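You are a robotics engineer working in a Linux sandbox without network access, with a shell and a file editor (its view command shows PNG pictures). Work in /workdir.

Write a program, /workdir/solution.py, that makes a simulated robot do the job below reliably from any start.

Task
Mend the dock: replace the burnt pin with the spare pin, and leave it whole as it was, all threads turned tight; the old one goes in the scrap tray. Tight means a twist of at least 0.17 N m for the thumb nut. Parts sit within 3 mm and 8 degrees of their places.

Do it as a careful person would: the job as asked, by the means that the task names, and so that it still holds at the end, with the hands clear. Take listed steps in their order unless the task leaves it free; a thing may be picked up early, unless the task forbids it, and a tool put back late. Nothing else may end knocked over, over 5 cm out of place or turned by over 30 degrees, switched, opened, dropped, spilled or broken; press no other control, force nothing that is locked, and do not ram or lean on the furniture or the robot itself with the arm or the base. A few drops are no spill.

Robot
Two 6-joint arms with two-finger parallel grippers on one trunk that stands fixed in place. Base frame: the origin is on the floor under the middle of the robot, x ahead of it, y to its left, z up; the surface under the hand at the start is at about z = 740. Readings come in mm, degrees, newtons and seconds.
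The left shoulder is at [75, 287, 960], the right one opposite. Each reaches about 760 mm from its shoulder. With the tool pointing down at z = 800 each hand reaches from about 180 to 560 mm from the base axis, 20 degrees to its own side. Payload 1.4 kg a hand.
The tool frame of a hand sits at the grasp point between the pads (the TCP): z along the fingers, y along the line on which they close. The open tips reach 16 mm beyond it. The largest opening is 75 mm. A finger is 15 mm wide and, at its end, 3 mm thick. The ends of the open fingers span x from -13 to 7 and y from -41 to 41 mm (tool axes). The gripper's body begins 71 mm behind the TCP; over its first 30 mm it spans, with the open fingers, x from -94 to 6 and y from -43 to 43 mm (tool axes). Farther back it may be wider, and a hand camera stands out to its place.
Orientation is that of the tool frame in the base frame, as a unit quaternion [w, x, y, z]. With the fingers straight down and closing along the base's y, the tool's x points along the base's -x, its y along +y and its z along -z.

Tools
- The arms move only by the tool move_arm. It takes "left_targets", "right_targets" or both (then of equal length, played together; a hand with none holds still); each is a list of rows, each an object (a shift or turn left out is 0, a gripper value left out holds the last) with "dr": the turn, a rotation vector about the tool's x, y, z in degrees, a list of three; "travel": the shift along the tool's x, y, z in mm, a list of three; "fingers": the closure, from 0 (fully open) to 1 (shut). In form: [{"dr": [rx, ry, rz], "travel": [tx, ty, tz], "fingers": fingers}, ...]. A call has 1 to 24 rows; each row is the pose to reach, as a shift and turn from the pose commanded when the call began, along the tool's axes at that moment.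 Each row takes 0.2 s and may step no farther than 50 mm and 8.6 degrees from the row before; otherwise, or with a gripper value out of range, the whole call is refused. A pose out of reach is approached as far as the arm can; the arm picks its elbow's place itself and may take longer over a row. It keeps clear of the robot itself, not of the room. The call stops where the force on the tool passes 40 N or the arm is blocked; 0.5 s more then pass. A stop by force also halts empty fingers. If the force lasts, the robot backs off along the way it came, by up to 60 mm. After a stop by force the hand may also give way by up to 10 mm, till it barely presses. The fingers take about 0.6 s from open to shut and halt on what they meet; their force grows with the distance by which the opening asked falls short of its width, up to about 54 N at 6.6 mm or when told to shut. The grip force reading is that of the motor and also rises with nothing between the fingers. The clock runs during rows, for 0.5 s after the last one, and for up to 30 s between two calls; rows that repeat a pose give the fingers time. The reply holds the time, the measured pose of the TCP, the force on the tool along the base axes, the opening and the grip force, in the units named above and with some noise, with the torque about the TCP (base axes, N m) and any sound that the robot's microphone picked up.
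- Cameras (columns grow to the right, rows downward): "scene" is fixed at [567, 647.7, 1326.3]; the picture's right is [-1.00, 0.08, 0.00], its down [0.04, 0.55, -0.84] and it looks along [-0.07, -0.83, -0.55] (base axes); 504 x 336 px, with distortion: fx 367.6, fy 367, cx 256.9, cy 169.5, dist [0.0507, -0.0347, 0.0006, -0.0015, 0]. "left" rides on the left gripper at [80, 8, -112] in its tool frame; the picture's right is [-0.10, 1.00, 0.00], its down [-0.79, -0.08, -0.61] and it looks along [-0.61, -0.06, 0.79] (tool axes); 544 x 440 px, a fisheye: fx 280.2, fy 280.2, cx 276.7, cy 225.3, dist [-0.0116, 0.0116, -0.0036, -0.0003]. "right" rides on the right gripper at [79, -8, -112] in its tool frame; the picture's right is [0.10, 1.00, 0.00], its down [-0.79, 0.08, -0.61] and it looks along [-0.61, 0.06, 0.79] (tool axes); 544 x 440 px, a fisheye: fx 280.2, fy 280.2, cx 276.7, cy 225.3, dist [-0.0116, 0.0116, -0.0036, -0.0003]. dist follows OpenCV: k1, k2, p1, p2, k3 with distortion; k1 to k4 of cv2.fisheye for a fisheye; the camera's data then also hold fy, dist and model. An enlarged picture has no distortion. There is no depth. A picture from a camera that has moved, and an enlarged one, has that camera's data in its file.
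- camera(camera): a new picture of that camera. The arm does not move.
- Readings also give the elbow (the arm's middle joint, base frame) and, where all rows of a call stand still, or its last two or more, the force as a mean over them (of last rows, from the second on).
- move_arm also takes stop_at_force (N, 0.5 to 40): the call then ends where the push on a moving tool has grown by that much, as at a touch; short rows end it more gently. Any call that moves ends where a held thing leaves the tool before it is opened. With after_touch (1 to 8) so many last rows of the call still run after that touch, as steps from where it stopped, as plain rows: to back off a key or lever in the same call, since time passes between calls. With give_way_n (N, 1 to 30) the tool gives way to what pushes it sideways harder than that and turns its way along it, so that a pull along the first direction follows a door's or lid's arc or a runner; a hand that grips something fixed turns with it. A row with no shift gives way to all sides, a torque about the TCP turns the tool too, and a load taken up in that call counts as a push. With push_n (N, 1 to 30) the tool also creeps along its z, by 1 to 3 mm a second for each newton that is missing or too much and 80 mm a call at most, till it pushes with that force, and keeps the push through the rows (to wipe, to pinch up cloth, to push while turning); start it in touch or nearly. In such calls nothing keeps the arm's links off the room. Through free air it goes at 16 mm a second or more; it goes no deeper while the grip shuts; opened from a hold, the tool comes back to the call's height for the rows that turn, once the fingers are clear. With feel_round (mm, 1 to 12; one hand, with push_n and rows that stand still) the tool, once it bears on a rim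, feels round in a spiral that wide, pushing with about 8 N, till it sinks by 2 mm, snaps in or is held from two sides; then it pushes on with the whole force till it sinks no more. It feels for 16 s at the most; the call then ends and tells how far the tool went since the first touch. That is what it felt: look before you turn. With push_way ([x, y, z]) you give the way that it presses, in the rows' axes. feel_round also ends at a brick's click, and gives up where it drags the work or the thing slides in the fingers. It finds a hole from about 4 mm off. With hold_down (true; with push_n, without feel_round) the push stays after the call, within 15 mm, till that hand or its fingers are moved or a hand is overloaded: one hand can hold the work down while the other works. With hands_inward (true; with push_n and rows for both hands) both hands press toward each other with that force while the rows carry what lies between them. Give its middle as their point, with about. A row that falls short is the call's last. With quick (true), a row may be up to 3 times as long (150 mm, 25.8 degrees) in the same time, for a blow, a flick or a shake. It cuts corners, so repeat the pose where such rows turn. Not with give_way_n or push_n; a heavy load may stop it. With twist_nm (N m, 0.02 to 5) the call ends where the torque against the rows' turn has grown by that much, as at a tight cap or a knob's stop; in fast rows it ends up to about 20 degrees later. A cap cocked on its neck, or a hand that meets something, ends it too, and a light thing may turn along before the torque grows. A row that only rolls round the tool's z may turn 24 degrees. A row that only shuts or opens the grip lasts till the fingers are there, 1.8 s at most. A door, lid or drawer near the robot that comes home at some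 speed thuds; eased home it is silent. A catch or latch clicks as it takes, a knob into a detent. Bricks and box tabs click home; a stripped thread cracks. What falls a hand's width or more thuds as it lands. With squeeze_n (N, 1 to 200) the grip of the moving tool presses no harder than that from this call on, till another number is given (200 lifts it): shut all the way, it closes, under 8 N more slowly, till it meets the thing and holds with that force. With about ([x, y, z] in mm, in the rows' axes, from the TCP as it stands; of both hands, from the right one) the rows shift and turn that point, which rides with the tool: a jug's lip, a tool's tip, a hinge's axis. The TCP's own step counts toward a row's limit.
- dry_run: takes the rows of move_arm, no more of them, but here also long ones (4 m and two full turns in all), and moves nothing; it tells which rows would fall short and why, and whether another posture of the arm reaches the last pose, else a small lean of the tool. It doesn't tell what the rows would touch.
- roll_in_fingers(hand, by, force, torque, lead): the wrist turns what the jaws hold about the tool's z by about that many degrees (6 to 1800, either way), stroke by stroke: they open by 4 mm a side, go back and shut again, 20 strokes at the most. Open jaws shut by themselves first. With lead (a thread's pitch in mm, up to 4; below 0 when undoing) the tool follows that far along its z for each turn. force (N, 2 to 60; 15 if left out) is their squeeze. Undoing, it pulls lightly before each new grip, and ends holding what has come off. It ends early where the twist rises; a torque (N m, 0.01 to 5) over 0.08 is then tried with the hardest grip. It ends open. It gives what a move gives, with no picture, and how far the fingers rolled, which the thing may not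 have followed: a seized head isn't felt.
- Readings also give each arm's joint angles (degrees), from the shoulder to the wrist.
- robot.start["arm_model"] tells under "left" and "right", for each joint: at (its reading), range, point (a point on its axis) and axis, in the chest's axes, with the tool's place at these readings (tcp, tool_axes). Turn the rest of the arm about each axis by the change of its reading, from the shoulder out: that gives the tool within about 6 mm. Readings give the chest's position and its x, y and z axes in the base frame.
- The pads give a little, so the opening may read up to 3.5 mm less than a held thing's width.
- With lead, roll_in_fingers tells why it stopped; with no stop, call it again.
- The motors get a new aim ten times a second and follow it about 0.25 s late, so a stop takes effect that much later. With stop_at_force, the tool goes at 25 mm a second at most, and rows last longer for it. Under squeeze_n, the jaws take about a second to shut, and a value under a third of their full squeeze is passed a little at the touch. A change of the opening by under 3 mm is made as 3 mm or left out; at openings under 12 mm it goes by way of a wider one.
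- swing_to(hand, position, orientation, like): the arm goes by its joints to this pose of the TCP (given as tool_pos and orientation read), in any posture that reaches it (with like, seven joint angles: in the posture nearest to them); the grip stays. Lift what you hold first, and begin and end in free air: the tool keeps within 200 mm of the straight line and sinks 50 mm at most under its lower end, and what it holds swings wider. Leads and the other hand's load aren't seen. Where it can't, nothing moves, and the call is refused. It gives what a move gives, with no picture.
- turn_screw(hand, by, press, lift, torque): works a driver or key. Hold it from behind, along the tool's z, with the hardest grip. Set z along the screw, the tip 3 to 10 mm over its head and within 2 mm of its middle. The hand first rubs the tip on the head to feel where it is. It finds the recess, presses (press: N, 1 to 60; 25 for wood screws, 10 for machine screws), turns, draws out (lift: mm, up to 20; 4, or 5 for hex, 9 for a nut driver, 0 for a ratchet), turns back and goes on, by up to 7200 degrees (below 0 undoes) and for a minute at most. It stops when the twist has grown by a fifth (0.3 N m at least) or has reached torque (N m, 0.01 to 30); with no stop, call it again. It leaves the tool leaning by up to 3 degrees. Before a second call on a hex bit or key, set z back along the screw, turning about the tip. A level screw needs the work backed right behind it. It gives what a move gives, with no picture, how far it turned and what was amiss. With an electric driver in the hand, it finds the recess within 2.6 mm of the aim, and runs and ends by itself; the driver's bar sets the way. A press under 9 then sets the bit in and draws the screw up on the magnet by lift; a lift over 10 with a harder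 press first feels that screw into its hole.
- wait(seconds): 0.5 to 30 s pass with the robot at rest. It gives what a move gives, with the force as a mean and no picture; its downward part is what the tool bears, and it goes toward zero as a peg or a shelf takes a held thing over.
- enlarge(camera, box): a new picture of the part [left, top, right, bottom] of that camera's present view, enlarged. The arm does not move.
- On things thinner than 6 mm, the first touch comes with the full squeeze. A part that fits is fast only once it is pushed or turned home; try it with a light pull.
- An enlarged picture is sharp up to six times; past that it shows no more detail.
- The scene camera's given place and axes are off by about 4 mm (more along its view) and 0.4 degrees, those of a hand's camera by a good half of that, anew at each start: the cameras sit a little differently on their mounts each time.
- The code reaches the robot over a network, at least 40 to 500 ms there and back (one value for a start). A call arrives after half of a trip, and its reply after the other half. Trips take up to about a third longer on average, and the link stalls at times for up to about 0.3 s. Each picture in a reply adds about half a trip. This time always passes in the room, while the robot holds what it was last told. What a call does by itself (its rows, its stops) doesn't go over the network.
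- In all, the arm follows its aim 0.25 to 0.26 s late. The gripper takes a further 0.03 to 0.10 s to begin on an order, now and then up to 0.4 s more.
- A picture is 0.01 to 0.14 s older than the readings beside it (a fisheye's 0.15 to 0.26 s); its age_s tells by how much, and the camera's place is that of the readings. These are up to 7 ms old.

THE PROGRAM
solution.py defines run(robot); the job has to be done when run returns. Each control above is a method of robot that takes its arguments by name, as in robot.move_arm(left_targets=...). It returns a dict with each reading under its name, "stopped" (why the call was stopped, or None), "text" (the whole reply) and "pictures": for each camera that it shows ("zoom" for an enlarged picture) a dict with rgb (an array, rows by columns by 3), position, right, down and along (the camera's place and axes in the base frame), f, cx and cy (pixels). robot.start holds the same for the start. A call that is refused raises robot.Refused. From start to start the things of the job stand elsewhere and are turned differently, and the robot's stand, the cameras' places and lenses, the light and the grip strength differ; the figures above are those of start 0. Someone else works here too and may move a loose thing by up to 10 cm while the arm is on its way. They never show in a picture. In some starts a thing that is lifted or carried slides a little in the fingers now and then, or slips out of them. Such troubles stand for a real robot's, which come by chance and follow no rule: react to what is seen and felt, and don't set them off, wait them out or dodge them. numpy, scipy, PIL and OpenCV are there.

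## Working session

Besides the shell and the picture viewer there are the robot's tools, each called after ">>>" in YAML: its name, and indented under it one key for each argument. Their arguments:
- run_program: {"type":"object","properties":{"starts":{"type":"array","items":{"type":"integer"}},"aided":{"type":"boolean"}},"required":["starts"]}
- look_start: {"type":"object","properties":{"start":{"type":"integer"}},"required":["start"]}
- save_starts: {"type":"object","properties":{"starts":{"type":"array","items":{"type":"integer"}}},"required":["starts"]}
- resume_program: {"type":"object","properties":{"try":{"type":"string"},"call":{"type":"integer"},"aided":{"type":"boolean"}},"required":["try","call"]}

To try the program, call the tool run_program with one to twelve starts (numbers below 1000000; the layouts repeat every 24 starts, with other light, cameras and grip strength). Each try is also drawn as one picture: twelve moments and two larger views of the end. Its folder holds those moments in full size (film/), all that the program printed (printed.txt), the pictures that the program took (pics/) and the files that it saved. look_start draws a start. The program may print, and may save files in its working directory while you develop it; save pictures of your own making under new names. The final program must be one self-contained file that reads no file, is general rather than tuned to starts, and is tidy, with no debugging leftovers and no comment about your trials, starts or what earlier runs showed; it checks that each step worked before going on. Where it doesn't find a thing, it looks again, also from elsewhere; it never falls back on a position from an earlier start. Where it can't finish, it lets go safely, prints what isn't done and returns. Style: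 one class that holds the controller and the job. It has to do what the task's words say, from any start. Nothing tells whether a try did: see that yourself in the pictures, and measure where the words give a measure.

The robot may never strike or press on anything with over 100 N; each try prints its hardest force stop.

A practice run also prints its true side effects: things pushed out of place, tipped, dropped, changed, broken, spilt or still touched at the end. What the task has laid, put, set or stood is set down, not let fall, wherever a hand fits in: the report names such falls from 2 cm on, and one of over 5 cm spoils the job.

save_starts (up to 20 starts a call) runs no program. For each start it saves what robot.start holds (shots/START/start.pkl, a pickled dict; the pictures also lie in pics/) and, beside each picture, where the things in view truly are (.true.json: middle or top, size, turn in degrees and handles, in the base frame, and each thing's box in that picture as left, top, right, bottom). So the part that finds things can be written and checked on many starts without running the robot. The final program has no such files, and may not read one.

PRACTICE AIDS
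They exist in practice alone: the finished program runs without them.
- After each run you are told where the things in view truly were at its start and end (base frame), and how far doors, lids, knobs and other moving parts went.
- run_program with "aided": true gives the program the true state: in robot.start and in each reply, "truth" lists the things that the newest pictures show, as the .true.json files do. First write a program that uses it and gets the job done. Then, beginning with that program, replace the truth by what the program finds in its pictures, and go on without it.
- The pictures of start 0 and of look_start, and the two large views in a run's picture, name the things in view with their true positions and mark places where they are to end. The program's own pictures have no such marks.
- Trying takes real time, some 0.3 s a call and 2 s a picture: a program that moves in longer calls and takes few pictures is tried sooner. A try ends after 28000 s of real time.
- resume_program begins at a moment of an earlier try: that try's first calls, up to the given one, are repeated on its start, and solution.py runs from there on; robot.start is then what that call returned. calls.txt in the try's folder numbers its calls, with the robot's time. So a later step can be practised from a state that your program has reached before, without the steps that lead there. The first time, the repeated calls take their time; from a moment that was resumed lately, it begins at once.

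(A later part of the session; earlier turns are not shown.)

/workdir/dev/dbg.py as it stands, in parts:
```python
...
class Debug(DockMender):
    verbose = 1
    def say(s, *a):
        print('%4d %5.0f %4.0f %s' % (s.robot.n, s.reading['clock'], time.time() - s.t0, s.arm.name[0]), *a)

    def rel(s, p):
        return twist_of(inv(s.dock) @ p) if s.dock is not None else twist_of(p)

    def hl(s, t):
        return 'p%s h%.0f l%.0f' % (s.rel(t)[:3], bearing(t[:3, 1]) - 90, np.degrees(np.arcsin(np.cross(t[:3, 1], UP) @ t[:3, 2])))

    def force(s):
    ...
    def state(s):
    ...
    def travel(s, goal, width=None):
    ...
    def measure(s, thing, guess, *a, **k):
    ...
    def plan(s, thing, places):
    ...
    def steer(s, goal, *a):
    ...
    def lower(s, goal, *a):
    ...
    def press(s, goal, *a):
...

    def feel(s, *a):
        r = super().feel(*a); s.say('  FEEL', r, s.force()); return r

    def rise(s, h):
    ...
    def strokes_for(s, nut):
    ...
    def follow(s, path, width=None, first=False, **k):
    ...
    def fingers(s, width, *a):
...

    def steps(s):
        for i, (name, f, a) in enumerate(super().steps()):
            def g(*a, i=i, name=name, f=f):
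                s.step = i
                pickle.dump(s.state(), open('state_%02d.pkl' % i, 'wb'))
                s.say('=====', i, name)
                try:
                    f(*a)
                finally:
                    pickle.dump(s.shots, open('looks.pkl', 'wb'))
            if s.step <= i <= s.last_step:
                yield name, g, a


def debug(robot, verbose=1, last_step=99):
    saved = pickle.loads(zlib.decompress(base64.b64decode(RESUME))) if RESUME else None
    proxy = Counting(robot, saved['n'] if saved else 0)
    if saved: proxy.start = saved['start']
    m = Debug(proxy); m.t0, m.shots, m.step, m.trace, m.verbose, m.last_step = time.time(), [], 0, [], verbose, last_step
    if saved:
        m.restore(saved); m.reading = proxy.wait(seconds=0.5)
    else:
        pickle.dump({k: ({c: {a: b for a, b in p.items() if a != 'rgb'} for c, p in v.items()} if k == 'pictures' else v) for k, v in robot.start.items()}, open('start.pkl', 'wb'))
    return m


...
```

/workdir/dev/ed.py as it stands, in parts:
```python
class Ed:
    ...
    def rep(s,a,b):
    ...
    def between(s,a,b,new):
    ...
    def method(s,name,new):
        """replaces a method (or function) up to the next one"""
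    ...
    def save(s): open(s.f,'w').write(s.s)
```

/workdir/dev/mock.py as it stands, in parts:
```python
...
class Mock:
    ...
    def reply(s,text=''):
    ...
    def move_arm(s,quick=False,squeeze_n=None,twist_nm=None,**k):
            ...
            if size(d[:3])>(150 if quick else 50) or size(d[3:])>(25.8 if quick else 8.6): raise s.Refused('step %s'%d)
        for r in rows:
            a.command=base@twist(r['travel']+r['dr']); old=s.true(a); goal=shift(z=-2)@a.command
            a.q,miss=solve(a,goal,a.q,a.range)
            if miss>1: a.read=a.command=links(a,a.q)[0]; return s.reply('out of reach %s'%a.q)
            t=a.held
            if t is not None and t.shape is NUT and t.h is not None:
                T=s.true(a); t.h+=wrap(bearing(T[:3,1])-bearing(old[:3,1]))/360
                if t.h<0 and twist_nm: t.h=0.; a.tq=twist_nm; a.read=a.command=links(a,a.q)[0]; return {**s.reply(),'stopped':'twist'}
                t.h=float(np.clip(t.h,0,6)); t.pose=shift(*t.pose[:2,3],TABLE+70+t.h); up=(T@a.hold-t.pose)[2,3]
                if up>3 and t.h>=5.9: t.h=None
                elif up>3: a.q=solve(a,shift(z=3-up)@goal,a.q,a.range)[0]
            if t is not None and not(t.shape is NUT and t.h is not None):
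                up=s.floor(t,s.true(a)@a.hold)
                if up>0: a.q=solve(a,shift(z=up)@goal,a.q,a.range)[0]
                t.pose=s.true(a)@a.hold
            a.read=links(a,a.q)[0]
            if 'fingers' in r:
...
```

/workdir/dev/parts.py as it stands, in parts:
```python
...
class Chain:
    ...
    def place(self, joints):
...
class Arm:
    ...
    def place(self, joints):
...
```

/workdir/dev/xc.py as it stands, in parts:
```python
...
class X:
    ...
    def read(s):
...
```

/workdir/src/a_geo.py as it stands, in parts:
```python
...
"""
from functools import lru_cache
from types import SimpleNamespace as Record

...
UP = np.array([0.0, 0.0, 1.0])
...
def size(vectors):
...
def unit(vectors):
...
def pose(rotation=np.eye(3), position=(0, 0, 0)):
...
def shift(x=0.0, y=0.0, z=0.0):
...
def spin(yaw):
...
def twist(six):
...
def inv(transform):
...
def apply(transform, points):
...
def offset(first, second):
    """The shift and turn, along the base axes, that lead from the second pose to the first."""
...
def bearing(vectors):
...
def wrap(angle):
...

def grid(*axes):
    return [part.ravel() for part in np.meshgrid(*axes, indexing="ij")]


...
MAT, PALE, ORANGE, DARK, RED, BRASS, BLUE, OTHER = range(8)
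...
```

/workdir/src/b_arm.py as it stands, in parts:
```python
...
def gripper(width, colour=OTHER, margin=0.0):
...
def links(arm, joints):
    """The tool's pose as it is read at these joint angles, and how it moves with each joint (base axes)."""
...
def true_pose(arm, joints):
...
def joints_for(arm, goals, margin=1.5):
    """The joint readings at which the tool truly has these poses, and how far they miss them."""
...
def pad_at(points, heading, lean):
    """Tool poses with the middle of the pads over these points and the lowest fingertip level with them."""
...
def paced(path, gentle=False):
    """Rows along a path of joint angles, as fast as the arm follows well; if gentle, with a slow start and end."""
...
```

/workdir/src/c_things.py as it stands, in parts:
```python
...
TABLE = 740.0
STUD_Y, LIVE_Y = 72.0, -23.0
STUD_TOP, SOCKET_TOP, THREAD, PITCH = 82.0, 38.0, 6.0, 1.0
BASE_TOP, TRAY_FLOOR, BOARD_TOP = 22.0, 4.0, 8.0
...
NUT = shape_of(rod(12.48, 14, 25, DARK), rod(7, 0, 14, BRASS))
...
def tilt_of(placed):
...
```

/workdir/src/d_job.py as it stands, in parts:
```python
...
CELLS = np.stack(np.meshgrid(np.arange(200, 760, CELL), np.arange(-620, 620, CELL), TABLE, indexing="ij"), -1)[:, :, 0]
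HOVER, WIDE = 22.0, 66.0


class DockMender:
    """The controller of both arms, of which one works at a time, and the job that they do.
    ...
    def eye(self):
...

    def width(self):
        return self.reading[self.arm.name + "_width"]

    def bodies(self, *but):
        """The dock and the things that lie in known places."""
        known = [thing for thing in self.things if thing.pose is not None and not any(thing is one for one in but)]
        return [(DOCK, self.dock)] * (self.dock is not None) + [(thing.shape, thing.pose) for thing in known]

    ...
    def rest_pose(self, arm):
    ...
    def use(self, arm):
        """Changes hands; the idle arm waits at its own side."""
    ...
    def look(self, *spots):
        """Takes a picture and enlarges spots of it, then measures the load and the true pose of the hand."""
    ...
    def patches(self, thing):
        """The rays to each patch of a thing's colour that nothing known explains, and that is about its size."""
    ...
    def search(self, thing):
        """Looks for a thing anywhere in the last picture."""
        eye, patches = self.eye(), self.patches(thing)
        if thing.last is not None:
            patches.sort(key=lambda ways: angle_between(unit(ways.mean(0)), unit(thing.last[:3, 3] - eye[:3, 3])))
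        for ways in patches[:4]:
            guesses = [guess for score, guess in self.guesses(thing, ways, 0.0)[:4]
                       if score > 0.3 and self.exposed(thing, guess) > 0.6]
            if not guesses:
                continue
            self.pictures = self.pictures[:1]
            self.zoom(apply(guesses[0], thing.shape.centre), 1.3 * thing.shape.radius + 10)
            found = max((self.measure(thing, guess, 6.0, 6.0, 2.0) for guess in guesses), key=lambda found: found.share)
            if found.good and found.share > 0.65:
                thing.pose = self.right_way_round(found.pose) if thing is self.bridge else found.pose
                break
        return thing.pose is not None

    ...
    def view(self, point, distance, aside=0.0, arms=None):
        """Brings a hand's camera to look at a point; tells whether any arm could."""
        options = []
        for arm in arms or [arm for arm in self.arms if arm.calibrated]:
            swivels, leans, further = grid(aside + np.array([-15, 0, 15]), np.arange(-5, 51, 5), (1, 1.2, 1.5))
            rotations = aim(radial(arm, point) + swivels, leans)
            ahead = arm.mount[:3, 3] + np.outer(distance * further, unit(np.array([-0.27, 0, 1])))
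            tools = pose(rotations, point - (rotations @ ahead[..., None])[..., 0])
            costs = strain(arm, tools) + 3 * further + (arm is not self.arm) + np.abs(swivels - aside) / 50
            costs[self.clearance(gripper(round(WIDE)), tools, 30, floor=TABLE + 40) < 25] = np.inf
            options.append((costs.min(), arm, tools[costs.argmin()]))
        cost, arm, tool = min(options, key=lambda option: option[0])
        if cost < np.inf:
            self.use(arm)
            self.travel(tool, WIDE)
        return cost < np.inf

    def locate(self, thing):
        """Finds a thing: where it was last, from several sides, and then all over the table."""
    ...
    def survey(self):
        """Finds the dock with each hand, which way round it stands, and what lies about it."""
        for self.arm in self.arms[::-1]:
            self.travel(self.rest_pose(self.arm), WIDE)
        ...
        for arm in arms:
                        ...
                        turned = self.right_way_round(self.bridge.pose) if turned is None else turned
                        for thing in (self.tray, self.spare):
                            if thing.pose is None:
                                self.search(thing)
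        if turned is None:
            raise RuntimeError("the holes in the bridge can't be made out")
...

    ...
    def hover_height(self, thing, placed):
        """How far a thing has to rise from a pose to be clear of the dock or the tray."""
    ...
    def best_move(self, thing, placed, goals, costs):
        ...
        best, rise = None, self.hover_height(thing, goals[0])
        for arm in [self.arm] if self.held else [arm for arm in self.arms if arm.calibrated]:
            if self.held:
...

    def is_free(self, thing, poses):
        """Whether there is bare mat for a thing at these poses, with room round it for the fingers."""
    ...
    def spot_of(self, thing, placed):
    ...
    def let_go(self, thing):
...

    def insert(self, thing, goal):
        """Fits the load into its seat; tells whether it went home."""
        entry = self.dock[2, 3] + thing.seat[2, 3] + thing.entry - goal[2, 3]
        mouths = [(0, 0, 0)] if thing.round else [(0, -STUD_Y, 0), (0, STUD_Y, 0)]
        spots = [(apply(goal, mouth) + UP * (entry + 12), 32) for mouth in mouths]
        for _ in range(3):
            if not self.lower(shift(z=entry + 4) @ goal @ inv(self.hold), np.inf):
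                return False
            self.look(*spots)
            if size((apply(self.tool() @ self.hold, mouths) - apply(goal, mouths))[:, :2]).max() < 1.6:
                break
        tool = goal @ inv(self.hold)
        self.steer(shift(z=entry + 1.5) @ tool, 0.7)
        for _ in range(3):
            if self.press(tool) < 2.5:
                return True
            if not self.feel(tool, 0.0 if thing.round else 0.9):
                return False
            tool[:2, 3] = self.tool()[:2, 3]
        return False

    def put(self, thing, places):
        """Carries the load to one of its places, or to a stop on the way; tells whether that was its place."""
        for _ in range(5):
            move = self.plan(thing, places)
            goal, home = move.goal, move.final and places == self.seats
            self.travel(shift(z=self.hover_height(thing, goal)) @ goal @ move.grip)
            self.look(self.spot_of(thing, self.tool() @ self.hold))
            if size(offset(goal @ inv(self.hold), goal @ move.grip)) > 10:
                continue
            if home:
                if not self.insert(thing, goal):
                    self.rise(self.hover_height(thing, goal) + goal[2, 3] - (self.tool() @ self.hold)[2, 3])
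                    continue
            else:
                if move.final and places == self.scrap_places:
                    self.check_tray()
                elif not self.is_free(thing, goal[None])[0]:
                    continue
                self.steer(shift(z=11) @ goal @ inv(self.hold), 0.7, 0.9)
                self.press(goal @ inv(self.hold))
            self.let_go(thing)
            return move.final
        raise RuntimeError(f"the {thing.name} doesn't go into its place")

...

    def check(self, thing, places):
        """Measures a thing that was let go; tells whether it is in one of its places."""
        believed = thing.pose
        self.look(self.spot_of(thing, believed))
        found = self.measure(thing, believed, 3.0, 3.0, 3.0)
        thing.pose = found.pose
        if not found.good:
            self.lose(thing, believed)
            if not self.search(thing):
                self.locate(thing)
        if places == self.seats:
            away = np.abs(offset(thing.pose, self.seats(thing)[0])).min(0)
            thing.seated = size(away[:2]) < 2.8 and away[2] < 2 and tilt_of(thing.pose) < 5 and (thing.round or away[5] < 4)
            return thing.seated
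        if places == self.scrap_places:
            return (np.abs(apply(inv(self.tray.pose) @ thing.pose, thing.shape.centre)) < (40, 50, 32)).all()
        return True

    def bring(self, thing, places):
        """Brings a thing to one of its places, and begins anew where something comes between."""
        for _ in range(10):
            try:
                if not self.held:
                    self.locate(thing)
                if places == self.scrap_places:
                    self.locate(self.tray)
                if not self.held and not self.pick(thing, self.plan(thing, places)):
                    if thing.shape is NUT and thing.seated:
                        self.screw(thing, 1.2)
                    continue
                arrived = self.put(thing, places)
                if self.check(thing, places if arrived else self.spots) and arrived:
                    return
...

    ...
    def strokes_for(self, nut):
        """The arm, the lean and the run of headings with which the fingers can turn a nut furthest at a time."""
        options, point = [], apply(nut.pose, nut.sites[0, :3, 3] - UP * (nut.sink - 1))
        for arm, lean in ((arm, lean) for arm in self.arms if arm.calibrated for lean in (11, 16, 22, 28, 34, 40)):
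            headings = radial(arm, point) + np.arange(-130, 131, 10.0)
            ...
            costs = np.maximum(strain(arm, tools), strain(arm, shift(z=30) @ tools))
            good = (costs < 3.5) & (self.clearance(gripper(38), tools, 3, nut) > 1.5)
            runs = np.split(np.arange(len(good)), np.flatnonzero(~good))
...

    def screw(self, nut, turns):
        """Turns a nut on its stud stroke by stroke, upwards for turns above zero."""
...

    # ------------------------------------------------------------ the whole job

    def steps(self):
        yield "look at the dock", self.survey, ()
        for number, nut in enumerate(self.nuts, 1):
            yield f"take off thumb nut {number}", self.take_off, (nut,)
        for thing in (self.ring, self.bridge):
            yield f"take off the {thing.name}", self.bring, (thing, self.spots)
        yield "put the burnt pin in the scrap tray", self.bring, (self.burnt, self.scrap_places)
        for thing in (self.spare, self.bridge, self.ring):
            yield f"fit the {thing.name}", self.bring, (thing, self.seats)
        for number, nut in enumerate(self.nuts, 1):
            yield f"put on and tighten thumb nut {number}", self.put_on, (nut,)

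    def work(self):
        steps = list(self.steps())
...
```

View /tmp/a.png

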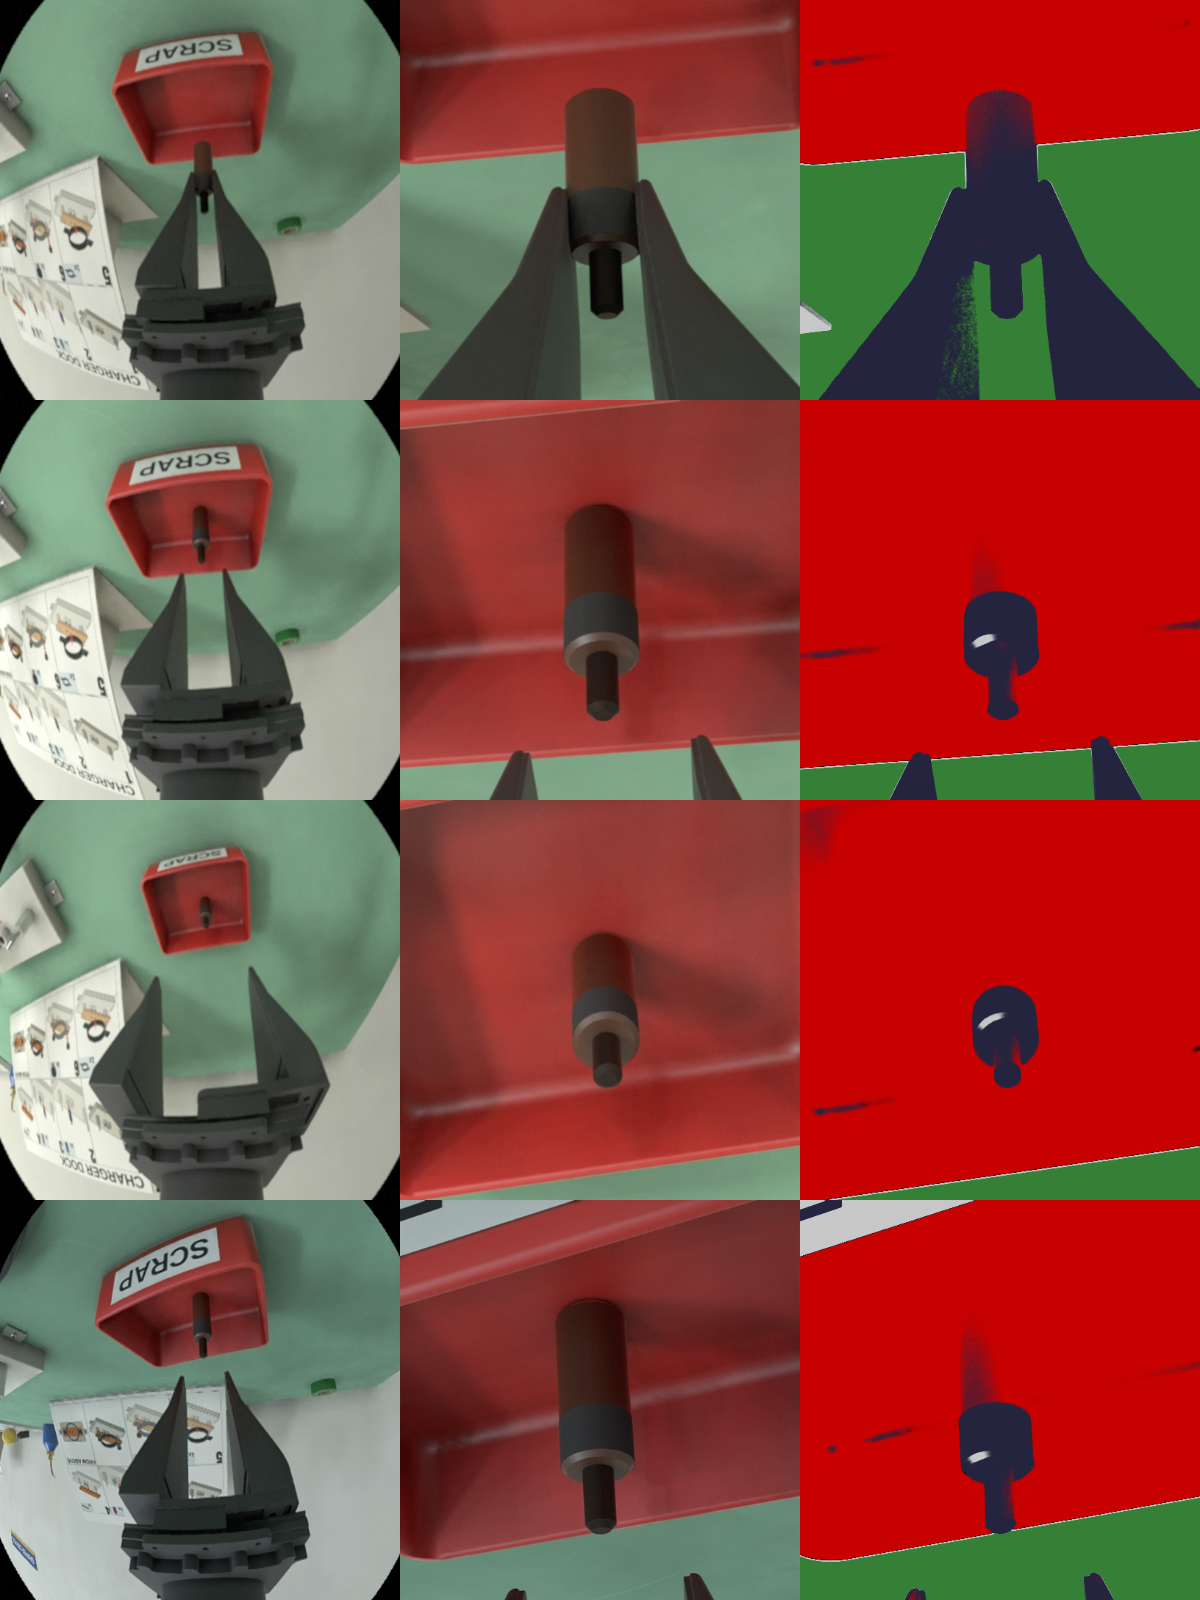

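```bash
cd /workdir/dev
python3 - <<'EOF'
from ed import Ed
e=Ed('d_job')
e.rep('''HOVER, WIDE = 22.0, 66.0
''','''HOVER, WIDE = 22.0, 66.0
SNUG, TIGHT = 0.2, 0.3
NUDGES = np.array([(0, 0, 0), (0, 0, 0), (-1.3, 0, 0), (1.3, 0, 0), (0, -1.3, 0.5), (0, 1.3, -0.5)])
''')
e.method('feel','')
e.method('insert','''
    def insert(self, thing, goal):
        """Fits the load into its seat, and pecks about a little where it catches; tells whether it went home."""
        entry = self.dock[2, 3] + thing.seat[2, 3] + thing.entry - goal[2, 3]
        mouths = [(0, 0, 0)] if thing.round else [(0, -STUD_Y, 0), (0, STUD_Y, 0)]
        spots = [(apply(goal, mouth) + UP * (entry + 12), 32) for mouth in mouths]
        for _ in range(3):
            if not self.lower(shift(z=entry + 4) @ goal @ inv(self.hold), np.inf):
                return False
            self.look(*spots)
            if size((apply(self.tool() @ self.hold, mouths) - apply(goal, mouths))[:, :2]).max() < 1.6:
                break
        height, share = entry + 1.5, 0.7
        for x, y, yaw in NUDGES:
            tool = shift(x, y) @ goal @ spin(yaw) @ inv(self.hold)
            self.steer(shift(z=height) @ tool, share)
            above = self.press(tool)
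            if above < 2.5:
                return True
            self.arm.lead[:2] += 0.7 * (tool - self.tool())[:2, 3]
            height, share = above + 13, 0.0
        return False
''')
e.method('put','''
    def put(self, thing, places):
        """Carries the load to one of its places, or to a stop on the way; tells whether that was its place."""
        for _ in range(5):
            move = self.plan(thing, places)
            goal, rise = move.goal, self.hover_height(thing, move.goal)
            self.travel(shift(z=rise) @ goal @ move.grip)
            self.look(self.spot_of(thing, self.tool() @ self.hold))
            tool, kind = goal @ inv(self.hold), places if move.final else self.spots
            if (size(offset(tool, goal @ move.grip)) > 10 or kind == self.scrap_places and self.has_moved(self.tray, 3)
                    or kind == self.spots and not self.is_free(thing, goal[None])[0]):
                continue
            if kind != self.seats:
                self.steer(shift(z=11) @ tool, 0.7, 0.9)
                self.press(tool)
            elif not self.insert(thing, goal):
                self.rise(rise + goal[2, 3] - (self.tool() @ self.hold)[2, 3])
                continue
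            self.let_go(thing)
            return move.final
        return False
''')
e.method('check_tray','')
e.method('pick','''
    def has_moved(self, thing, tolerance):
        """Measures a thing anew; tells whether it lies farther than the tolerance from where it was thought to be."""
        believed = thing.pose
        found = self.measure(thing, believed)
        thing.pose = found.pose
        if not found.good:
            self.lose(thing, believed)
            self.search(thing)
            raise InterruptedError(f"the {thing.name} is not where it was")
        return size(offset(thing.pose, believed)) > tolerance

    def pick(self, thing, move):
        """Measures a thing from close by, grips it and lifts it clear."""
        self.use(move.arm)
        rise, tool = self.hover_height(thing, thing.pose), thing.pose @ move.grip
        above = max(apply(thing.pose, thing.shape.points)[:, 2].max() - tool[2, 3], 0) + 16
        self.travel(shift(z=min(rise, 18) + above) @ tool, thing.opening)
        self.look(self.spot_of(thing, thing.pose))
        if self.has_moved(thing, 12):
            raise InterruptedError(f"the {thing.name} has moved")
        placed, seated = thing.pose, thing.seated
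        if self.lower(placed @ move.grip):
            self.fingers(0)
        if abs(self.width() - thing.width) > 2.5:
            self.let_go(thing)
            raise InterruptedError(f"the fingers missed the {thing.name}")
        self.hold = inv(self.tool()) @ placed
        self.hold[1, 3] = inv(move.grip)[1, 3] if thing.round else self.hold[1, 3] - (self.hold @ move.grip)[1, 3]
        self.held, thing.pose, thing.seated = thing, None, False
        if not self.rise(rise):
            self.press(placed @ inv(self.hold), 0)
            self.let_go(thing)
            thing.pose, thing.seated = placed, seated
            raise InterruptedError(f"the {thing.name} doesn't come free")
''')
e.method('check','''
    def check(self, thing, places):
        """Measures a thing that was let go; tells whether it is in one of its places."""
        believed = thing.pose
        self.look(self.spot_of(thing, believed))
        found = self.measure(thing, believed, 3.0, 3.0, 3.0)
        thing.pose = found.pose
        if not found.good:
            self.lose(thing, believed)
            if not self.search(thing):
                self.locate(thing)
        thing.seated = self.is_seated(thing)
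        return thing.seated if places == self.seats else places == self.spots or self.in_tray(thing)

    def is_seated(self, thing):
        away = inv(self.dock @ thing.seat) @ thing.pose
        return (size(away[:2, 3]) < 2.8 and -2 < away[2, 3] < 2 + THREAD * (thing.shape is NUT) and tilt_of(away) < 5
                and (thing.round or abs(away[1, 0]) < 0.07))

    def in_tray(self, thing):
        return (np.abs(apply(inv(self.tray.pose) @ thing.pose, thing.shape.centre)) < (42, 52, 35)).all()
''')
e.method('bring','''
    def bring(self, thing, places):
        """Moves a thing once; tells whether it is now in one of its places."""
        if not self.held:
            self.locate(thing)
        if places == self.scrap_places:
            self.locate(self.tray)
            if not self.held and self.in_tray(thing):
                return True
        if not self.held:
            self.pick(thing, self.plan(thing, places))
        arrived = self.put(thing, places)
        return not self.held and self.check(thing, places) and arrived
''')
e.between('''    def screw(self, nut, turns):''','''    # ------------------------------------------------------------ the whole job''','''    def height_of(self, nut):
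        return (nut.pose - self.dock @ nut.seat)[2, 3]

    def stroke(self, nut, lean, start, end, rise=0.0, hop=0.0):
        """Joint angles that take the pads round a nut from one heading to another, rising and hopping on the way."""
        share = np.linspace(0, 1, 23)
        heights = rise * share + hop * np.minimum(1, 6 * np.minimum(share, 1 - share))
        tools = pad_at(apply(nut.pose, NUT_GRIP), start + (end - start) * share, lean)
        return joints_for(self.arm, shift(z=heights) @ tools, 0.5)[0]

    def wring(self, nut, lean, last):
        """Turns a gripped nut on in small steps, up to the last heading; tells whether it bears the full twist."""
        left = wrap(bearing(self.tool()[:3, 1]) - 90 - last - 120) + 120
        for heading in last + np.arange(left - 4, max(left - 30, 0), -4):
            self.follow(self.stroke(nut, lean, heading, heading)[:5])
            if self.reading[self.arm.name + "_ft_torque"][2] > TIGHT:
                return True
        return False

    def screw(self, nut, turns):
        """Turns a nut on its stud stroke by stroke, upwards for turns above zero; tells whether it has gone tight."""
        arm, lean, headings = self.strokes_for(nut)
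        self.use(arm)
        first, last = headings[[0, -1]] if turns > 0 else headings[[-1, 0]]
        count, tight = int(np.ceil(abs(turns) * 360 / abs(last - first))), False
        self.travel(shift(z=30) @ pad_at(apply(nut.pose, NUT_GRIP), first, lean), NUT_OPEN)
        self.look(self.spot_of(nut, nut.pose))
        free = self.lower(pad_at(apply(nut.pose, NUT_GRIP), first, lean))
        arm.lead[2] = 0
        for left in range(count * free, 0, -1):
            height = np.clip(self.height_of(nut) + PITCH * turns / count, 0, THREAD)
            rise, end = height - self.height_of(nut), first + turns * 360 / count
            path = self.stroke(nut, lean, first, end, rise)
            free = self.follow(path if turns < 0 and height < 0.5 else paced(path), nut.width - 7, first=True,
                               **({"twist_nm": SNUG} if turns < 0 else {}))
            if abs(self.width() - nut.width) > 2.5 or not free and turns > 0:
                break
            nut.pose = shift(z=rise * free) @ nut.pose
            tight = not free and self.wring(nut, lean, last)
            if tight or left == 1:
                break
            path = self.stroke(nut, lean, end if free else end + wrap(bearing(self.tool()[:3, 1]) - 210 - end) + 120, first, hop=7)
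            if not self.follow(paced(path), NUT_OPEN, first=True):
                break
            miss = offset(true_pose(arm, path[-1]), self.tool())
            arm.lead[:3] += np.clip(0.7 * miss[:3], -3, 3)
            arm.lead[2] = np.clip(arm.lead[2], -2, 3)
        self.let_go(nut)
        self.check(nut, self.seats)
        return tight

    def take_off(self, nut):
        if nut.seated:
            self.screw(nut, max(THREAD - self.height_of(nut), 0.5) / PITCH + 0.3)
        return self.bring(nut, self.spots)

    def put_on(self, nut):
        if not (nut.seated or self.bring(nut, self.seats)) or not self.screw(nut, -self.height_of(nut) / PITCH - 1):
            return False
        if nut.seated and self.height_of(nut) > 1.7:
            self.screw(nut, 2)
            return False
        return nut.seated

''')
e.rep('''        options, point = [], apply(nut.pose, nut.sites[0, :3, 3] - UP * (nut.sink - 1))''','''        options, point = [], apply(nut.pose, NUT_GRIP)''')
e.rep('gripper(38)','gripper(NUT_OPEN)')
e.rep('SNUG, TIGHT = 0.2, 0.3\n','NUT_GRIP, NUT_OPEN, SNUG, TIGHT = (0, 0, 16.5), 38, 0.2, 0.3\n')
e.method('work','''
    def persist(self, action, *arguments):
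        """Repeats a step till it tells that it has worked."""
        for _ in range(8):
            try:
                if action(*arguments):
                    return
            except InterruptedError as trouble:
                print(f"Beginning anew: {trouble}.")
        raise RuntimeError("a step has failed too often")

    def withdraw(self):
        """Sets down what the hand still holds, and takes the hand out of the way."""
        thing = self.held
        if thing:
            with suppress(RuntimeError, InterruptedError, self.robot.Refused):
                self.put(thing, self.spots)
        with suppress(InterruptedError, self.robot.Refused):
            if self.held:
                self.press(shift(z=TABLE - apply(self.tool() @ self.hold, thing.shape.points)[:, 2].min()) @ self.tool())
                self.let_go(thing)
        with suppress(InterruptedError, self.robot.Refused):
            self.rise(20)
            self.travel(self.rest_pose(self.arm))

    def work(self):
        steps = list(self.steps())
        try:
            while steps:
                self.persist(*steps[0][1:])
                steps.pop(0)
        except (RuntimeError, self.robot.Refused) as trouble:
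            print(f"Stopped: {trouble}. Not done: {'; '.join(step[0] for step in steps)}.")
        self.withdraw()
''')
e.method('steps','''
    def steps(self):
        yield "look at the dock", self.survey
        for number, nut in enumerate(self.nuts, 1):
            yield f"take off thumb nut {number}", self.take_off, nut
        for thing in (self.ring, self.bridge):
            yield f"take off the {thing.name}", self.bring, thing, self.spots
        yield "put the burnt pin in the scrap tray", self.bring, self.burnt, self.scrap_places
        for thing in (self.spare, self.bridge, self.ring):
            yield f"fit the {thing.name}", self.bring, thing, self.seats
        for number, nut in enumerate(self.nuts, 1):
            yield f"put on and tighten thumb nut {number}", self.put_on, nut
''')
e.rep('''        for thing in (self.tray, self.spare):
            self.locate(thing)
''','''        for thing in (self.tray, self.spare):
            self.locate(thing)
        return True
''')
e.rep('''        for arm in arms or [arm for arm in self.arms if arm.calibrated]:
            swivels''','''        for arm in arms or self.hands():
            swivels''')
e.rep("self.travel(tool, WIDE)","self.travel(tool, None if self.held else WIDE)")
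e.rep("for arm in [self.arm] if self.held else [arm for arm in self.arms if arm.calibrated]:","for arm in self.hands():")
e.rep("((arm, lean) for arm in self.arms if arm.calibrated for lean in (11, 16, 22, 28, 34, 40))","product(self.hands(), (11, 16, 22, 28, 34, 40))")
e.rep('''    def bodies(self, *but):''','''    def hands(self):
        """The arms that can do the next move."""
        return [self.arm] if self.held else [arm for arm in self.arms if arm.calibrated]

    def bodies(self, *but):''')
e.rep('''        for ways in patches[:4]:
''','''        for ways in patches if thing is self.burnt and self.tray.pose is not None else ():
            thing.pose = shift(*meet(eye, unit(ways.mean(0)), TABLE + 25)[:2], TABLE + TRAY_FLOOR)
            if self.in_tray(thing):
                return True
            thing.pose = None
        for ways in patches[:4]:
''')
e.rep('''max((self.measure(thing, guess, 6.0, 6.0, 2.0) for guess in guesses)''','''max((self.measure(thing, guess, 6.0, 4.0 if thing.round else 1.0, 2.0) for guess in guesses)''')
e.save()
e=Ed('a_geo')
e.rep("from functools import lru_cache\n","from contextlib import suppress\nfrom functools import lru_cache\nfrom itertools import product\n")
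e.rep('''def grid(*axes):''','''def meet(eye, ways, height):
    """Where rays from the place of a pose come down to a height."""
    return eye[:3, 3] + ways * (height - eye[2, 3]) / np.minimum(ways[..., 2:], -1e-3)


def grid(*axes):''')
e.save()
s=open('dbg.py').read()
s=s.replace('''    def feel(s, *a):
        r = super().feel(*a); s.say('  FEEL', r, s.force()); return r
''','''    def wring(s, *a):
        s.say('  wring from', s.hl(s.tool()), s.force()); r = super().wring(*a); s.say('  wring', r, s.hl(s.tool()), s.force()); return r

    def lose(s, thing, where):
        s.say('  LOSE', thing.name, s.rel(where), s.force()); super().lose(thing, where)
''')
a=s.index("    def steps(s):"); b=s.index("def debug(")
s=s[:a]+'''    def steps(s):
        for i, (name, f, *a) in enumerate(super().steps()):
            def g(*a, i=i, name=name, f=f):
                s.step = i
                k = s.attempts[i] = s.attempts.get(i, -1) + 1
                pickle.dump(s.state(), open('state_%02d.pkl' % (i + 100 * k), 'wb'))
                s.say('=====', i, name, k or '')
                try:
                    return f(*a)
                finally:
                    pickle.dump(s.shots, open('looks.pkl', 'wb'))
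            if s.step <= i <= s.last_step:
                yield name, g, *a


'''+s[b:]
s=s.replace("    verbose = 1\n","    verbose = 1\n    attempts = {}\n")
open('dbg.py','w').write(s)
EOF
cat > x2.py <<'EOF'

_withdraw = DockMender.withdraw
def withdraw(s):
    if s.step == 10 and all(n.seated for n in s.nuts):
        for nut in s.nuts[::-1]:
            arm, lean, headings = s.strokes_for(nut); s.use(arm); h = headings[len(headings) // 2]
            s.travel(shift(z=30) @ pad_at(apply(nut.pose, NUT_GRIP), h, lean), NUT_OPEN); s.look(s.spot_of(nut, nut.pose))
            s.lower(pad_at(apply(nut.pose, NUT_GRIP), h, lean)); s.fingers(0); out = []
            for d in np.arange(0, 16, 1.5):
                s.follow(s.stroke(nut, lean, h - d, h - d)[:5]); out.append((round(float(wrap(h - bearing(s.tool()[:3, 1]) + 90)), 1), s.reading[arm.name + '_ft_torque'][2]))
                if out[-1][1] > .48: break
            s.say('PROBE', out); s.let_go(nut)
    _withdraw(s)
Debug.withdraw = withdraw
EOF
timeout 560 python3 mock.py 500 -150 400 -263 2>&1 | grep -v "  dock\|travel\|lower\|press\|rise" | cut -c1-170 | tail -70
```

```text
 404   576   78 r   wring from p[  1.1 -74.8 101.3] h-248 l11 F[0. 0. 0.] T[0, 0, 0.2] w23.6
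 411   587   78 r   wring False p[ -0.3 -75.  101.4] h84 l11 F[0. 0. 0.] T[0, 0, 0.0] w23.6
   !! twist | 
 413   593   78 r   wring from p[  1.  -74.8 102.8] h-248 l11 F[0. 0. 0.] T[0, 0, 0.2] w23.6
 420   604   79 r   wring False p[ -0.3 -74.9 102.7] h84 l11 F[0. 0. 0.] T[0, 0, 0.0] w23.6
 425   608   80 r   measure thumb nut 0.96/64 [ -0.  -72.   70.    0.1   0.   15. ] by [-0.  0. -0.]
 425   608   80 r ===== 9 put on and tighten thumb nut 1 2
 425   608   81 r strokes right 11 [-100.1  119.9]
   !! twist | 
 434   621   83 r   wring from p[  1.  -74.7 101.3] h-248 l11 F[0. 0. 0.] T[0, 0, 0.2] w23.6
 441   631   83 r   wring False p[ -0.4 -75.  101.3] h84 l11 F[0. 0. 0.] T[0, 0, 0.0] w23.6
   !! twist | 
 443   637   83 r   wring from p[  1.4 -74.6 102.8] h-240 l11 F[0. 0. 0.] T[0, 0, 0.2] w23.6
 450   648   83 r   wring False p[ -0.  -75.  102.7] h-268 l11 F[0. 0. 0.] T[0, 0, 0.0] w23.6
 455   652   85 r   measure thumb nut 0.94/45 [ -0.  -72.   69.9   0.    0.   15. ] by [ 0.   0.  -0.1]
 455   652   85 r ===== 9 put on and tighten thumb nut 1 3
 455   652   86 r strokes right 11 [-100.1  119.9]
   !! twist | 
 464   664   87 r   wring from p[  1.4 -74.5 101.2] h-240 l11 F[0. 0. 0.] T[0, 0, 0.2] w23.6
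 471   675   88 r   wring False p[ -0.1 -74.9 101.3] h-268 l11 F[0. 0. 0.] T[0, 0, 0.0] w23.6
   !! twist | 
 473   681   88 r   wring from p[  1.4 -74.5 102.7] h-240 l11 F[0. 0. 0.] T[0, 0, 0.2] w23.6
 480   692   88 r   wring False p[  0.  -74.9 102.6] h-268 l11 F[0. 0. 0.] T[0, 0, 0.0] w23.6
 485   696   90 r   measure thumb nut 0.95/61 [  0. -72.  70.   0.   0.  15.] by [ 0.  -0.1  0.1]
 485   696   90 r ===== 9 put on and tighten thumb nut 1 4
 485   696   90 r strokes right 11 [-100.1  119.9]
   !! twist | 
 494   708   92 r   wring from p[  1.1 -74.8 101.4] h-248 l11 F[0. 0. 0.] T[0, 0, 0.2] w23.6
 501   719   92 r   wring False p[ -0.3 -74.9 101.3] h84 l11 F[0. 0. 0.] T[0, 0, 0.0] w23.6
   !! twist | 
 503   725   92 r   wring from p[  1.4 -74.6 102.8] h-240 l11 F[0. 0. 0.] T[0, 0, 0.2] w23.6
 510   736   93 r   wring False p[  0.  -74.9 102.7] h-268 l11 F[0. 0. 0.] T[0, 0, 0.0] w23.6
 515   740   94 r   measure thumb nut 0.94/44 [ -0.1 -72.   69.9   0.2   0.2  15. ] by [-0.1  0.1 -0.1]
 515   740   94 r ===== 9 put on and tighten thumb nut 1 5
 515   740   95 r strokes right 11 [-100.1  119.9]
   !! twist | 
 524   752   97 r   wring from p[  1.1 -74.7 101.2] h-247 l11 F[0. 0. 0.] T[0, 0, 0.2] w23.6
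 531   762   97 r   wring False p[ -0.3 -74.9 101.3] h85 l11 F[0. 0. 0.] T[0, 0, 0.0] w23.6
   !! twist | 
 533   769   97 r   wring from p[  1.4 -74.5 102.7] h-240 l11 F[0. 0. 0.] T[0, 0, 0.2] w23.6
 540   779   97 r   wring False p[  0.1 -75.  102.6] h-268 l11 F[0. 0. 0.] T[0, 0, 0.0] w23.6
 545   784   99 r   measure thumb nut 0.95/61 [  0.  -72.1  70.1   0.    0.1  15. ] by [ 0.1 -0.1  0.2]
 545   784   99 r ===== 9 put on and tighten thumb nut 1 6
 545   784  100 r strokes right 11 [-100.1  119.9]
   !! twist | 
 554   796  101 r   wring from p[  1.4 -74.6 101.4] h-240 l11 F[0. 0. 0.] T[0, 0, 0.2] w23.6
 561   806  101 r   wring False p[  0.1 -74.9 101.6] h-268 l11 F[0. 0. 0.] T[0, 0, 0.0] w23.6
   !! twist | 
 563   813  101 r   wring from p[  1.5 -74.6 102.9] h-240 l11 F[0. 0. 0.] T[0, 0, 0.2] w23.6
 570   823  102 r   wring False p[  0.1 -75.  102.9] h-268 l11 F[0. 0. 0.] T[0, 0, 0.0] w23.6
 575   828  103 r   measure thumb nut 0.95/60 [  0.1 -72.   70.    0.    0.1  15. ] by [ 0.   0.1 -0.1]
 575   828  103 r ===== 9 put on and tighten thumb nut 1 7
 575   828  104 r strokes right 11 [-100.1  119.9]
   !! twist | 
 584   840  105 r   wring from p[  1.1 -74.7 101.4] h-249 l11 F[0. 0. 0.] T[0, 0, 0.2] w23.6
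 591   850  106 r   wring False p[ -0.2 -74.9 101.4] h84 l11 F[0. 0. 0.] T[0, 0, 0.0] w23.6
   !! twist | 
 593   857  106 r   wring from p[  1.1 -74.7 102.8] h-248 l11 F[0. 0. 0.] T[0, 0, 0.2] w23.6
 600   867  106 r   wring False p[ -0.2 -74.9 102.8] h84 l11 F[0. 0. 0.] T[0, 0, 0.0] w23.6
 605   872  108 r   measure thumb nut 0.94/50 [  0.  -71.9  70.    0.3   0.   15. ] by [-0.   0.1 -0.1]
Stopped: a step has failed too often. Not done: put on and tighten thumb nut 1; put on and tighten thumb nut 2.
 607   879  108 r END
  TRUE thumb nut [ -0.1 -72.   70.    0.    0.    0. ] 0.0
  TRUE thumb nut [-105.3  -18.2   -0.     0.     0.    -0.1] None
  TRUE ring [-0.1  0.  64.   0.  -0.  -0. ] 
  TRUE bridge [ 0.1 -0.1 54.1 -0.  -0.1 -0. ] 
  TRUE burnt pin [ 60.2 299.7   4.   -0.2  -0.  -45.1] 
  TRUE blue pin [  0. -23.  22.   0.   0.   0.] 
  TRUE spare pin [ 0.   0.  22.  -0.1 -0.  88.5] 
  TRUE scrap tray [ 60. 300.   0.   0.   0.   0.] 
```

```bash
cd /workdir/dev; python3 - <<'EOF'
s=open('mock.py').read()
s=s.replace("""                if t.h<0 and twist_nm: t.h=0.; a.tq=twist_nm; a.read=a.command=links(a,a.q)[0]; return {**s.reply(),'stopped':'twist'}
                t.h=float(np.clip(t.h,0,6)); t.pose=shift(*t.pose[:2,3],TABLE+70+t.h);""","""                a.tq=max(-3.6*t.h,0)
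                if twist_nm and a.tq>twist_nm: a.read=a.command=links(a,a.q)[0]; return {**s.reply(),'stopped':'twist'}
                t.h=float(min(t.h,6)); t.pose=shift(*t.pose[:2,3],TABLE+70+max(t.h,0));""")
open('mock.py','w').write(s)
from ed import Ed
e=Ed('d_job')
e.rep('''        left = wrap(bearing(self.tool()[:3, 1]) - 90 - last - 120) + 120
        for heading in last + np.arange(left - 4, max(left - 30, 0), -4):''','''        start = self.heading(last + 120)
        for heading in np.arange(start - 4, max(start - 30, last), -4):''')
e.rep("end if free else end + wrap(bearing(self.tool()[:3, 1]) - 210 - end) + 120, first","end if free else self.heading(last + 120), first")
e.rep('''    def width(self):''','''    def heading(self, near):
        return near + wrap(bearing(self.tool()[:3, 1]) - 90 - near)

    def width(self):''')
e.save()
EOF
timeout 560 python3 mock.py 550 -250 480 -50 2>&1 | grep -v "  dock\|travel\|lower\|press\|rise\|load" | cut -c1-170 | tail -64; python3 mk.py debug 1 99 - - x2.py
```

```text
 150   250   34 r   measure ring 0.98/378 [ 0. -0. 64.  0.  0. -0.] by [ 0. -0. -0.]
 156   258   34 r plan ring right final cost 1.4  to p[-145.7 -220.3   24.5] h-29 l15 0.1s
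 169   272   36 r   measure ring 0.99/413 [-118.  -178.7    0.4    0.     0.     0.1] by [-0.3 -0.   0.3]
 169   272   36 r ===== 4 take off the bridge 
 169   272   36 r plan bridge right final cost 2.0 from p[ 0.1 -3.5 73. ] h-269 l15 to p[-154.7  158.    19. ] h-269 l15 0.7s
 173   277   38 r   measure bridge 0.99/262 [ 0.  0. 54.  0.  0. -0.] by [-0.  0. -0.]
 179   286   38 r plan bridge right final cost 1.6  to p[-154.7  158.    19. ] h-270 l15 0.2s
MOCK collision -1.1 [395.2 -92.3 756. ]
 193   301   40 r   measure bridge 0.99/260 [-154.6  161.5    0.1   -0.     0.1    0.1] by [-0.  -0.1  0. ]
 193   301   40 r ===== 5 put the burnt pin in the scrap tray 
 193   301   41 r plan burnt pin right final cost 1.9 from p[-0.  -6.9 58.3] h-269 l38 to p[ 35.4 298.1  40.4] h16 l38 0.9s
 197   307   42 r   measure burnt pin 0.97/94 [ 0.  -0.  22.   0.1  0.  -0. ] by [ 0. -0.  0.]
 203   315   42 r plan burnt pin right final cost 1.1  to p[ 35.4 298.1  40.4] h16 l38 0.1s
 207   320   43 r   measure scrap tray 0.98/219 [ 59.4 300.2   0.    0.1   0.2  -0. ] by [-0.7  0.2 -0.1]
 217   332   43 r   measure burnt pin 0.97/108 [ 41.9 300.    4.   -0.1   0.1 -75. ] by [-0.2  0.  -0. ]
 217   332   43 r ===== 6 fit the spare pin 
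 217   332   45 r plan spare pin right final cost 0.3 from p[-72.8 199.2  36. ] h27 l15 to p[-0.9 -3.5 59. ] h76 l15 1.2s
 221   336   45 r   measure spare pin 0.98/170 [-70.  200.1  -0.   -0.1   0.2  12. ] by [-0.3 -0.6  1. ]
 227   343   46 r plan spare pin right final cost 0.3  to p[-0.9 -3.5 59. ] h75 l15 0.0s
 244   358   48 r   insert True [-0.  -0.1 21.9 -0.  -0.  60. ]
 249   363   49 r   measure spare pin 0.97/117 [-0.  -0.1 22.   0.2 -0.2 60. ] by [-0.  -0.1  0.1]
 249   363   49 r ===== 7 fit the bridge 
 249   363   50 r plan bridge right final cost 0.5 from p[-154.6  157.9   19.1] h-269 l15 to p[-0.  -3.6 73. ] h-269 l15 0.6s
 253   367   51 r   measure bridge 0.99/266 [-154.7  161.5    0.1   -0.     0.1    0. ] by [-0.1 -0.  -0. ]
 259   375   51 r plan bridge right final cost 0.4  to p[ 0.  -3.5 73. ] h-270 l15 0.0s
 279   393   53 r   insert True [ 0.   0.  54.   0.   0.1 -0. ]
 284   398   54 r   measure bridge 0.99/256 [ 0.1  0.1 54.1  0.   0.1  0. ] by [0.1 0.1 0.1]
 284   398   54 r ===== 8 fit the ring 
 284   398   55 r plan ring right final cost 0.1 from p[-146.  -220.2   24.9] h-29 l15 to p[-28.1 -41.5  88.5] h-29 l15 1.0s
 288   403   56 r   measure ring 0.99/403 [-118.  -178.7    0.3    0.    -0.     0.1] by [-0.  -0.  -0.1]
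 294   410   56 r plan ring right final cost 0.0  to p[-28.1 -41.5  88.5] h-29 l15 0.1s
 312   426   60 r   insert True [ 0.  -0.1 64.  -0.   0.  -0.1]
 317   431   61 r   measure ring 0.99/391 [ 0.   0.  64.1 -0.   0.1  0.1] by [-0.   0.1  0.2]
 317   431   61 r ===== 9 put on and tighten thumb nut 1 
 317   431   62 r plan thumb nut right final cost 0.1 from p[-119.3   20.4   32.5] h16 l15 to p[ -3.6 -72.  108.5] h1 l15 1.2s
 321   435   64 r   measure thumb nut 0.98/154 [-116.    21.4    0.1    0.    -0.     0. ] by [-0.1  0.   0.1]
 327   442   64 r plan thumb nut right final cost 0.0  to p[ -3.6 -72.  108.5] h1 l15 0.1s
 342   456   68 r   insert True [  0.  -71.9  75.9   0.1  -0.  -15.1]
 347   461   69 r   measure thumb nut 0.98/118 [ -0.  -72.1  75.9  -0.   -0.1 -15.1] by [-0.  -0.2  0. ]
 347   461   70 r strokes right 11 [-113.  107.]
   !! twist | 
 376   534   72 r   wring from p[ -2.9 -71.7 103.4] h-6 l11 F[0. 0. 0.] T[0, 0, np.float64(0.23565224796711934)] w23.6
 378   537   72 r   wring True p[ -2.8 -71.4 103.5] h-14 l11 F[0. 0. 0.] T[0, 0, np.float64(0.31579557719073287)] w23.6
 383   542   73 r   measure thumb nut 0.97/91 [  0.  -72.2  69.9  -0.1  -0.1 -15. ] by [ 0.  -0.1 -0.2]
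 383   542   73 r ===== 10 put on and tighten thumb nut 2 
 383   542   74 r plan thumb nut right final cost 0.1 from p[-119.9  -38.8   32.5] h0 l15 to p[ -3.4  71.1 108.5] h16 l15 0.9s
 387   547   75 r   measure thumb nut 0.98/152 [-116.4  -38.8    0.    -0.    -0.1   -0. ] by [-0.1 -0.  -0. ]
 393   554   75 r plan thumb nut right final cost 0.0  to p[ -3.4  71.1 108.5] h16 l15 0.1s
 408   569   78 r   insert True [-0.  71.9 75.9 -0.   0.  15. ]
 413   574   79 r   measure thumb nut 0.98/132 [-0.  71.9 76.  -0.  -0.1 15. ] by [0. 0. 0.]
 413   574   79 r strokes right 11 [-86.1 113.9]
   !! twist | 
 444   649   81 r   wring from p[ -1.9  69.6 103.4] h52 l11 F[0. 0. 0.] T[0, 0, np.float64(0.25104838567021115)] w23.6
 446   652   81 r   wring True p[ -2.2  70.  103.5] h45 l11 F[0. 0. 0.] T[0, 0, np.float64(0.33063691272307494)] w23.6
 451   656   82 r   measure thumb nut 0.97/96 [ 0.1 72.  69.9  0.1 -0.3 15. ] by [ 0.1  0.  -0.1]
 453   663   83 r END
  TRUE thumb nut [  0. -72.  70.   0.   0.   0.] -0.0877209936640931
  TRUE thumb nut [ 0.  71.9 70.   0.   0.   0. ] -0.09184358686752073
  TRUE ring [ 0.  -0.  64.1 -0.1  0.   0. ] 
  TRUE bridge [ 0.1  0.2 54.1  0.   0.1  0. ] 
  TRUE burnt pin [ 42.4 299.8   4.    0.   -0.  -75. ] 
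  TRUE blue pin [  0. -23.  22.   0.   0.   0.] 
  TRUE spare pin [-0.  -0.2 22.   0.1 -0.1 48. ] 
  TRUE scrap tray [ 60. 300.   0.   0.   0.   0.] 
1717 lines
```

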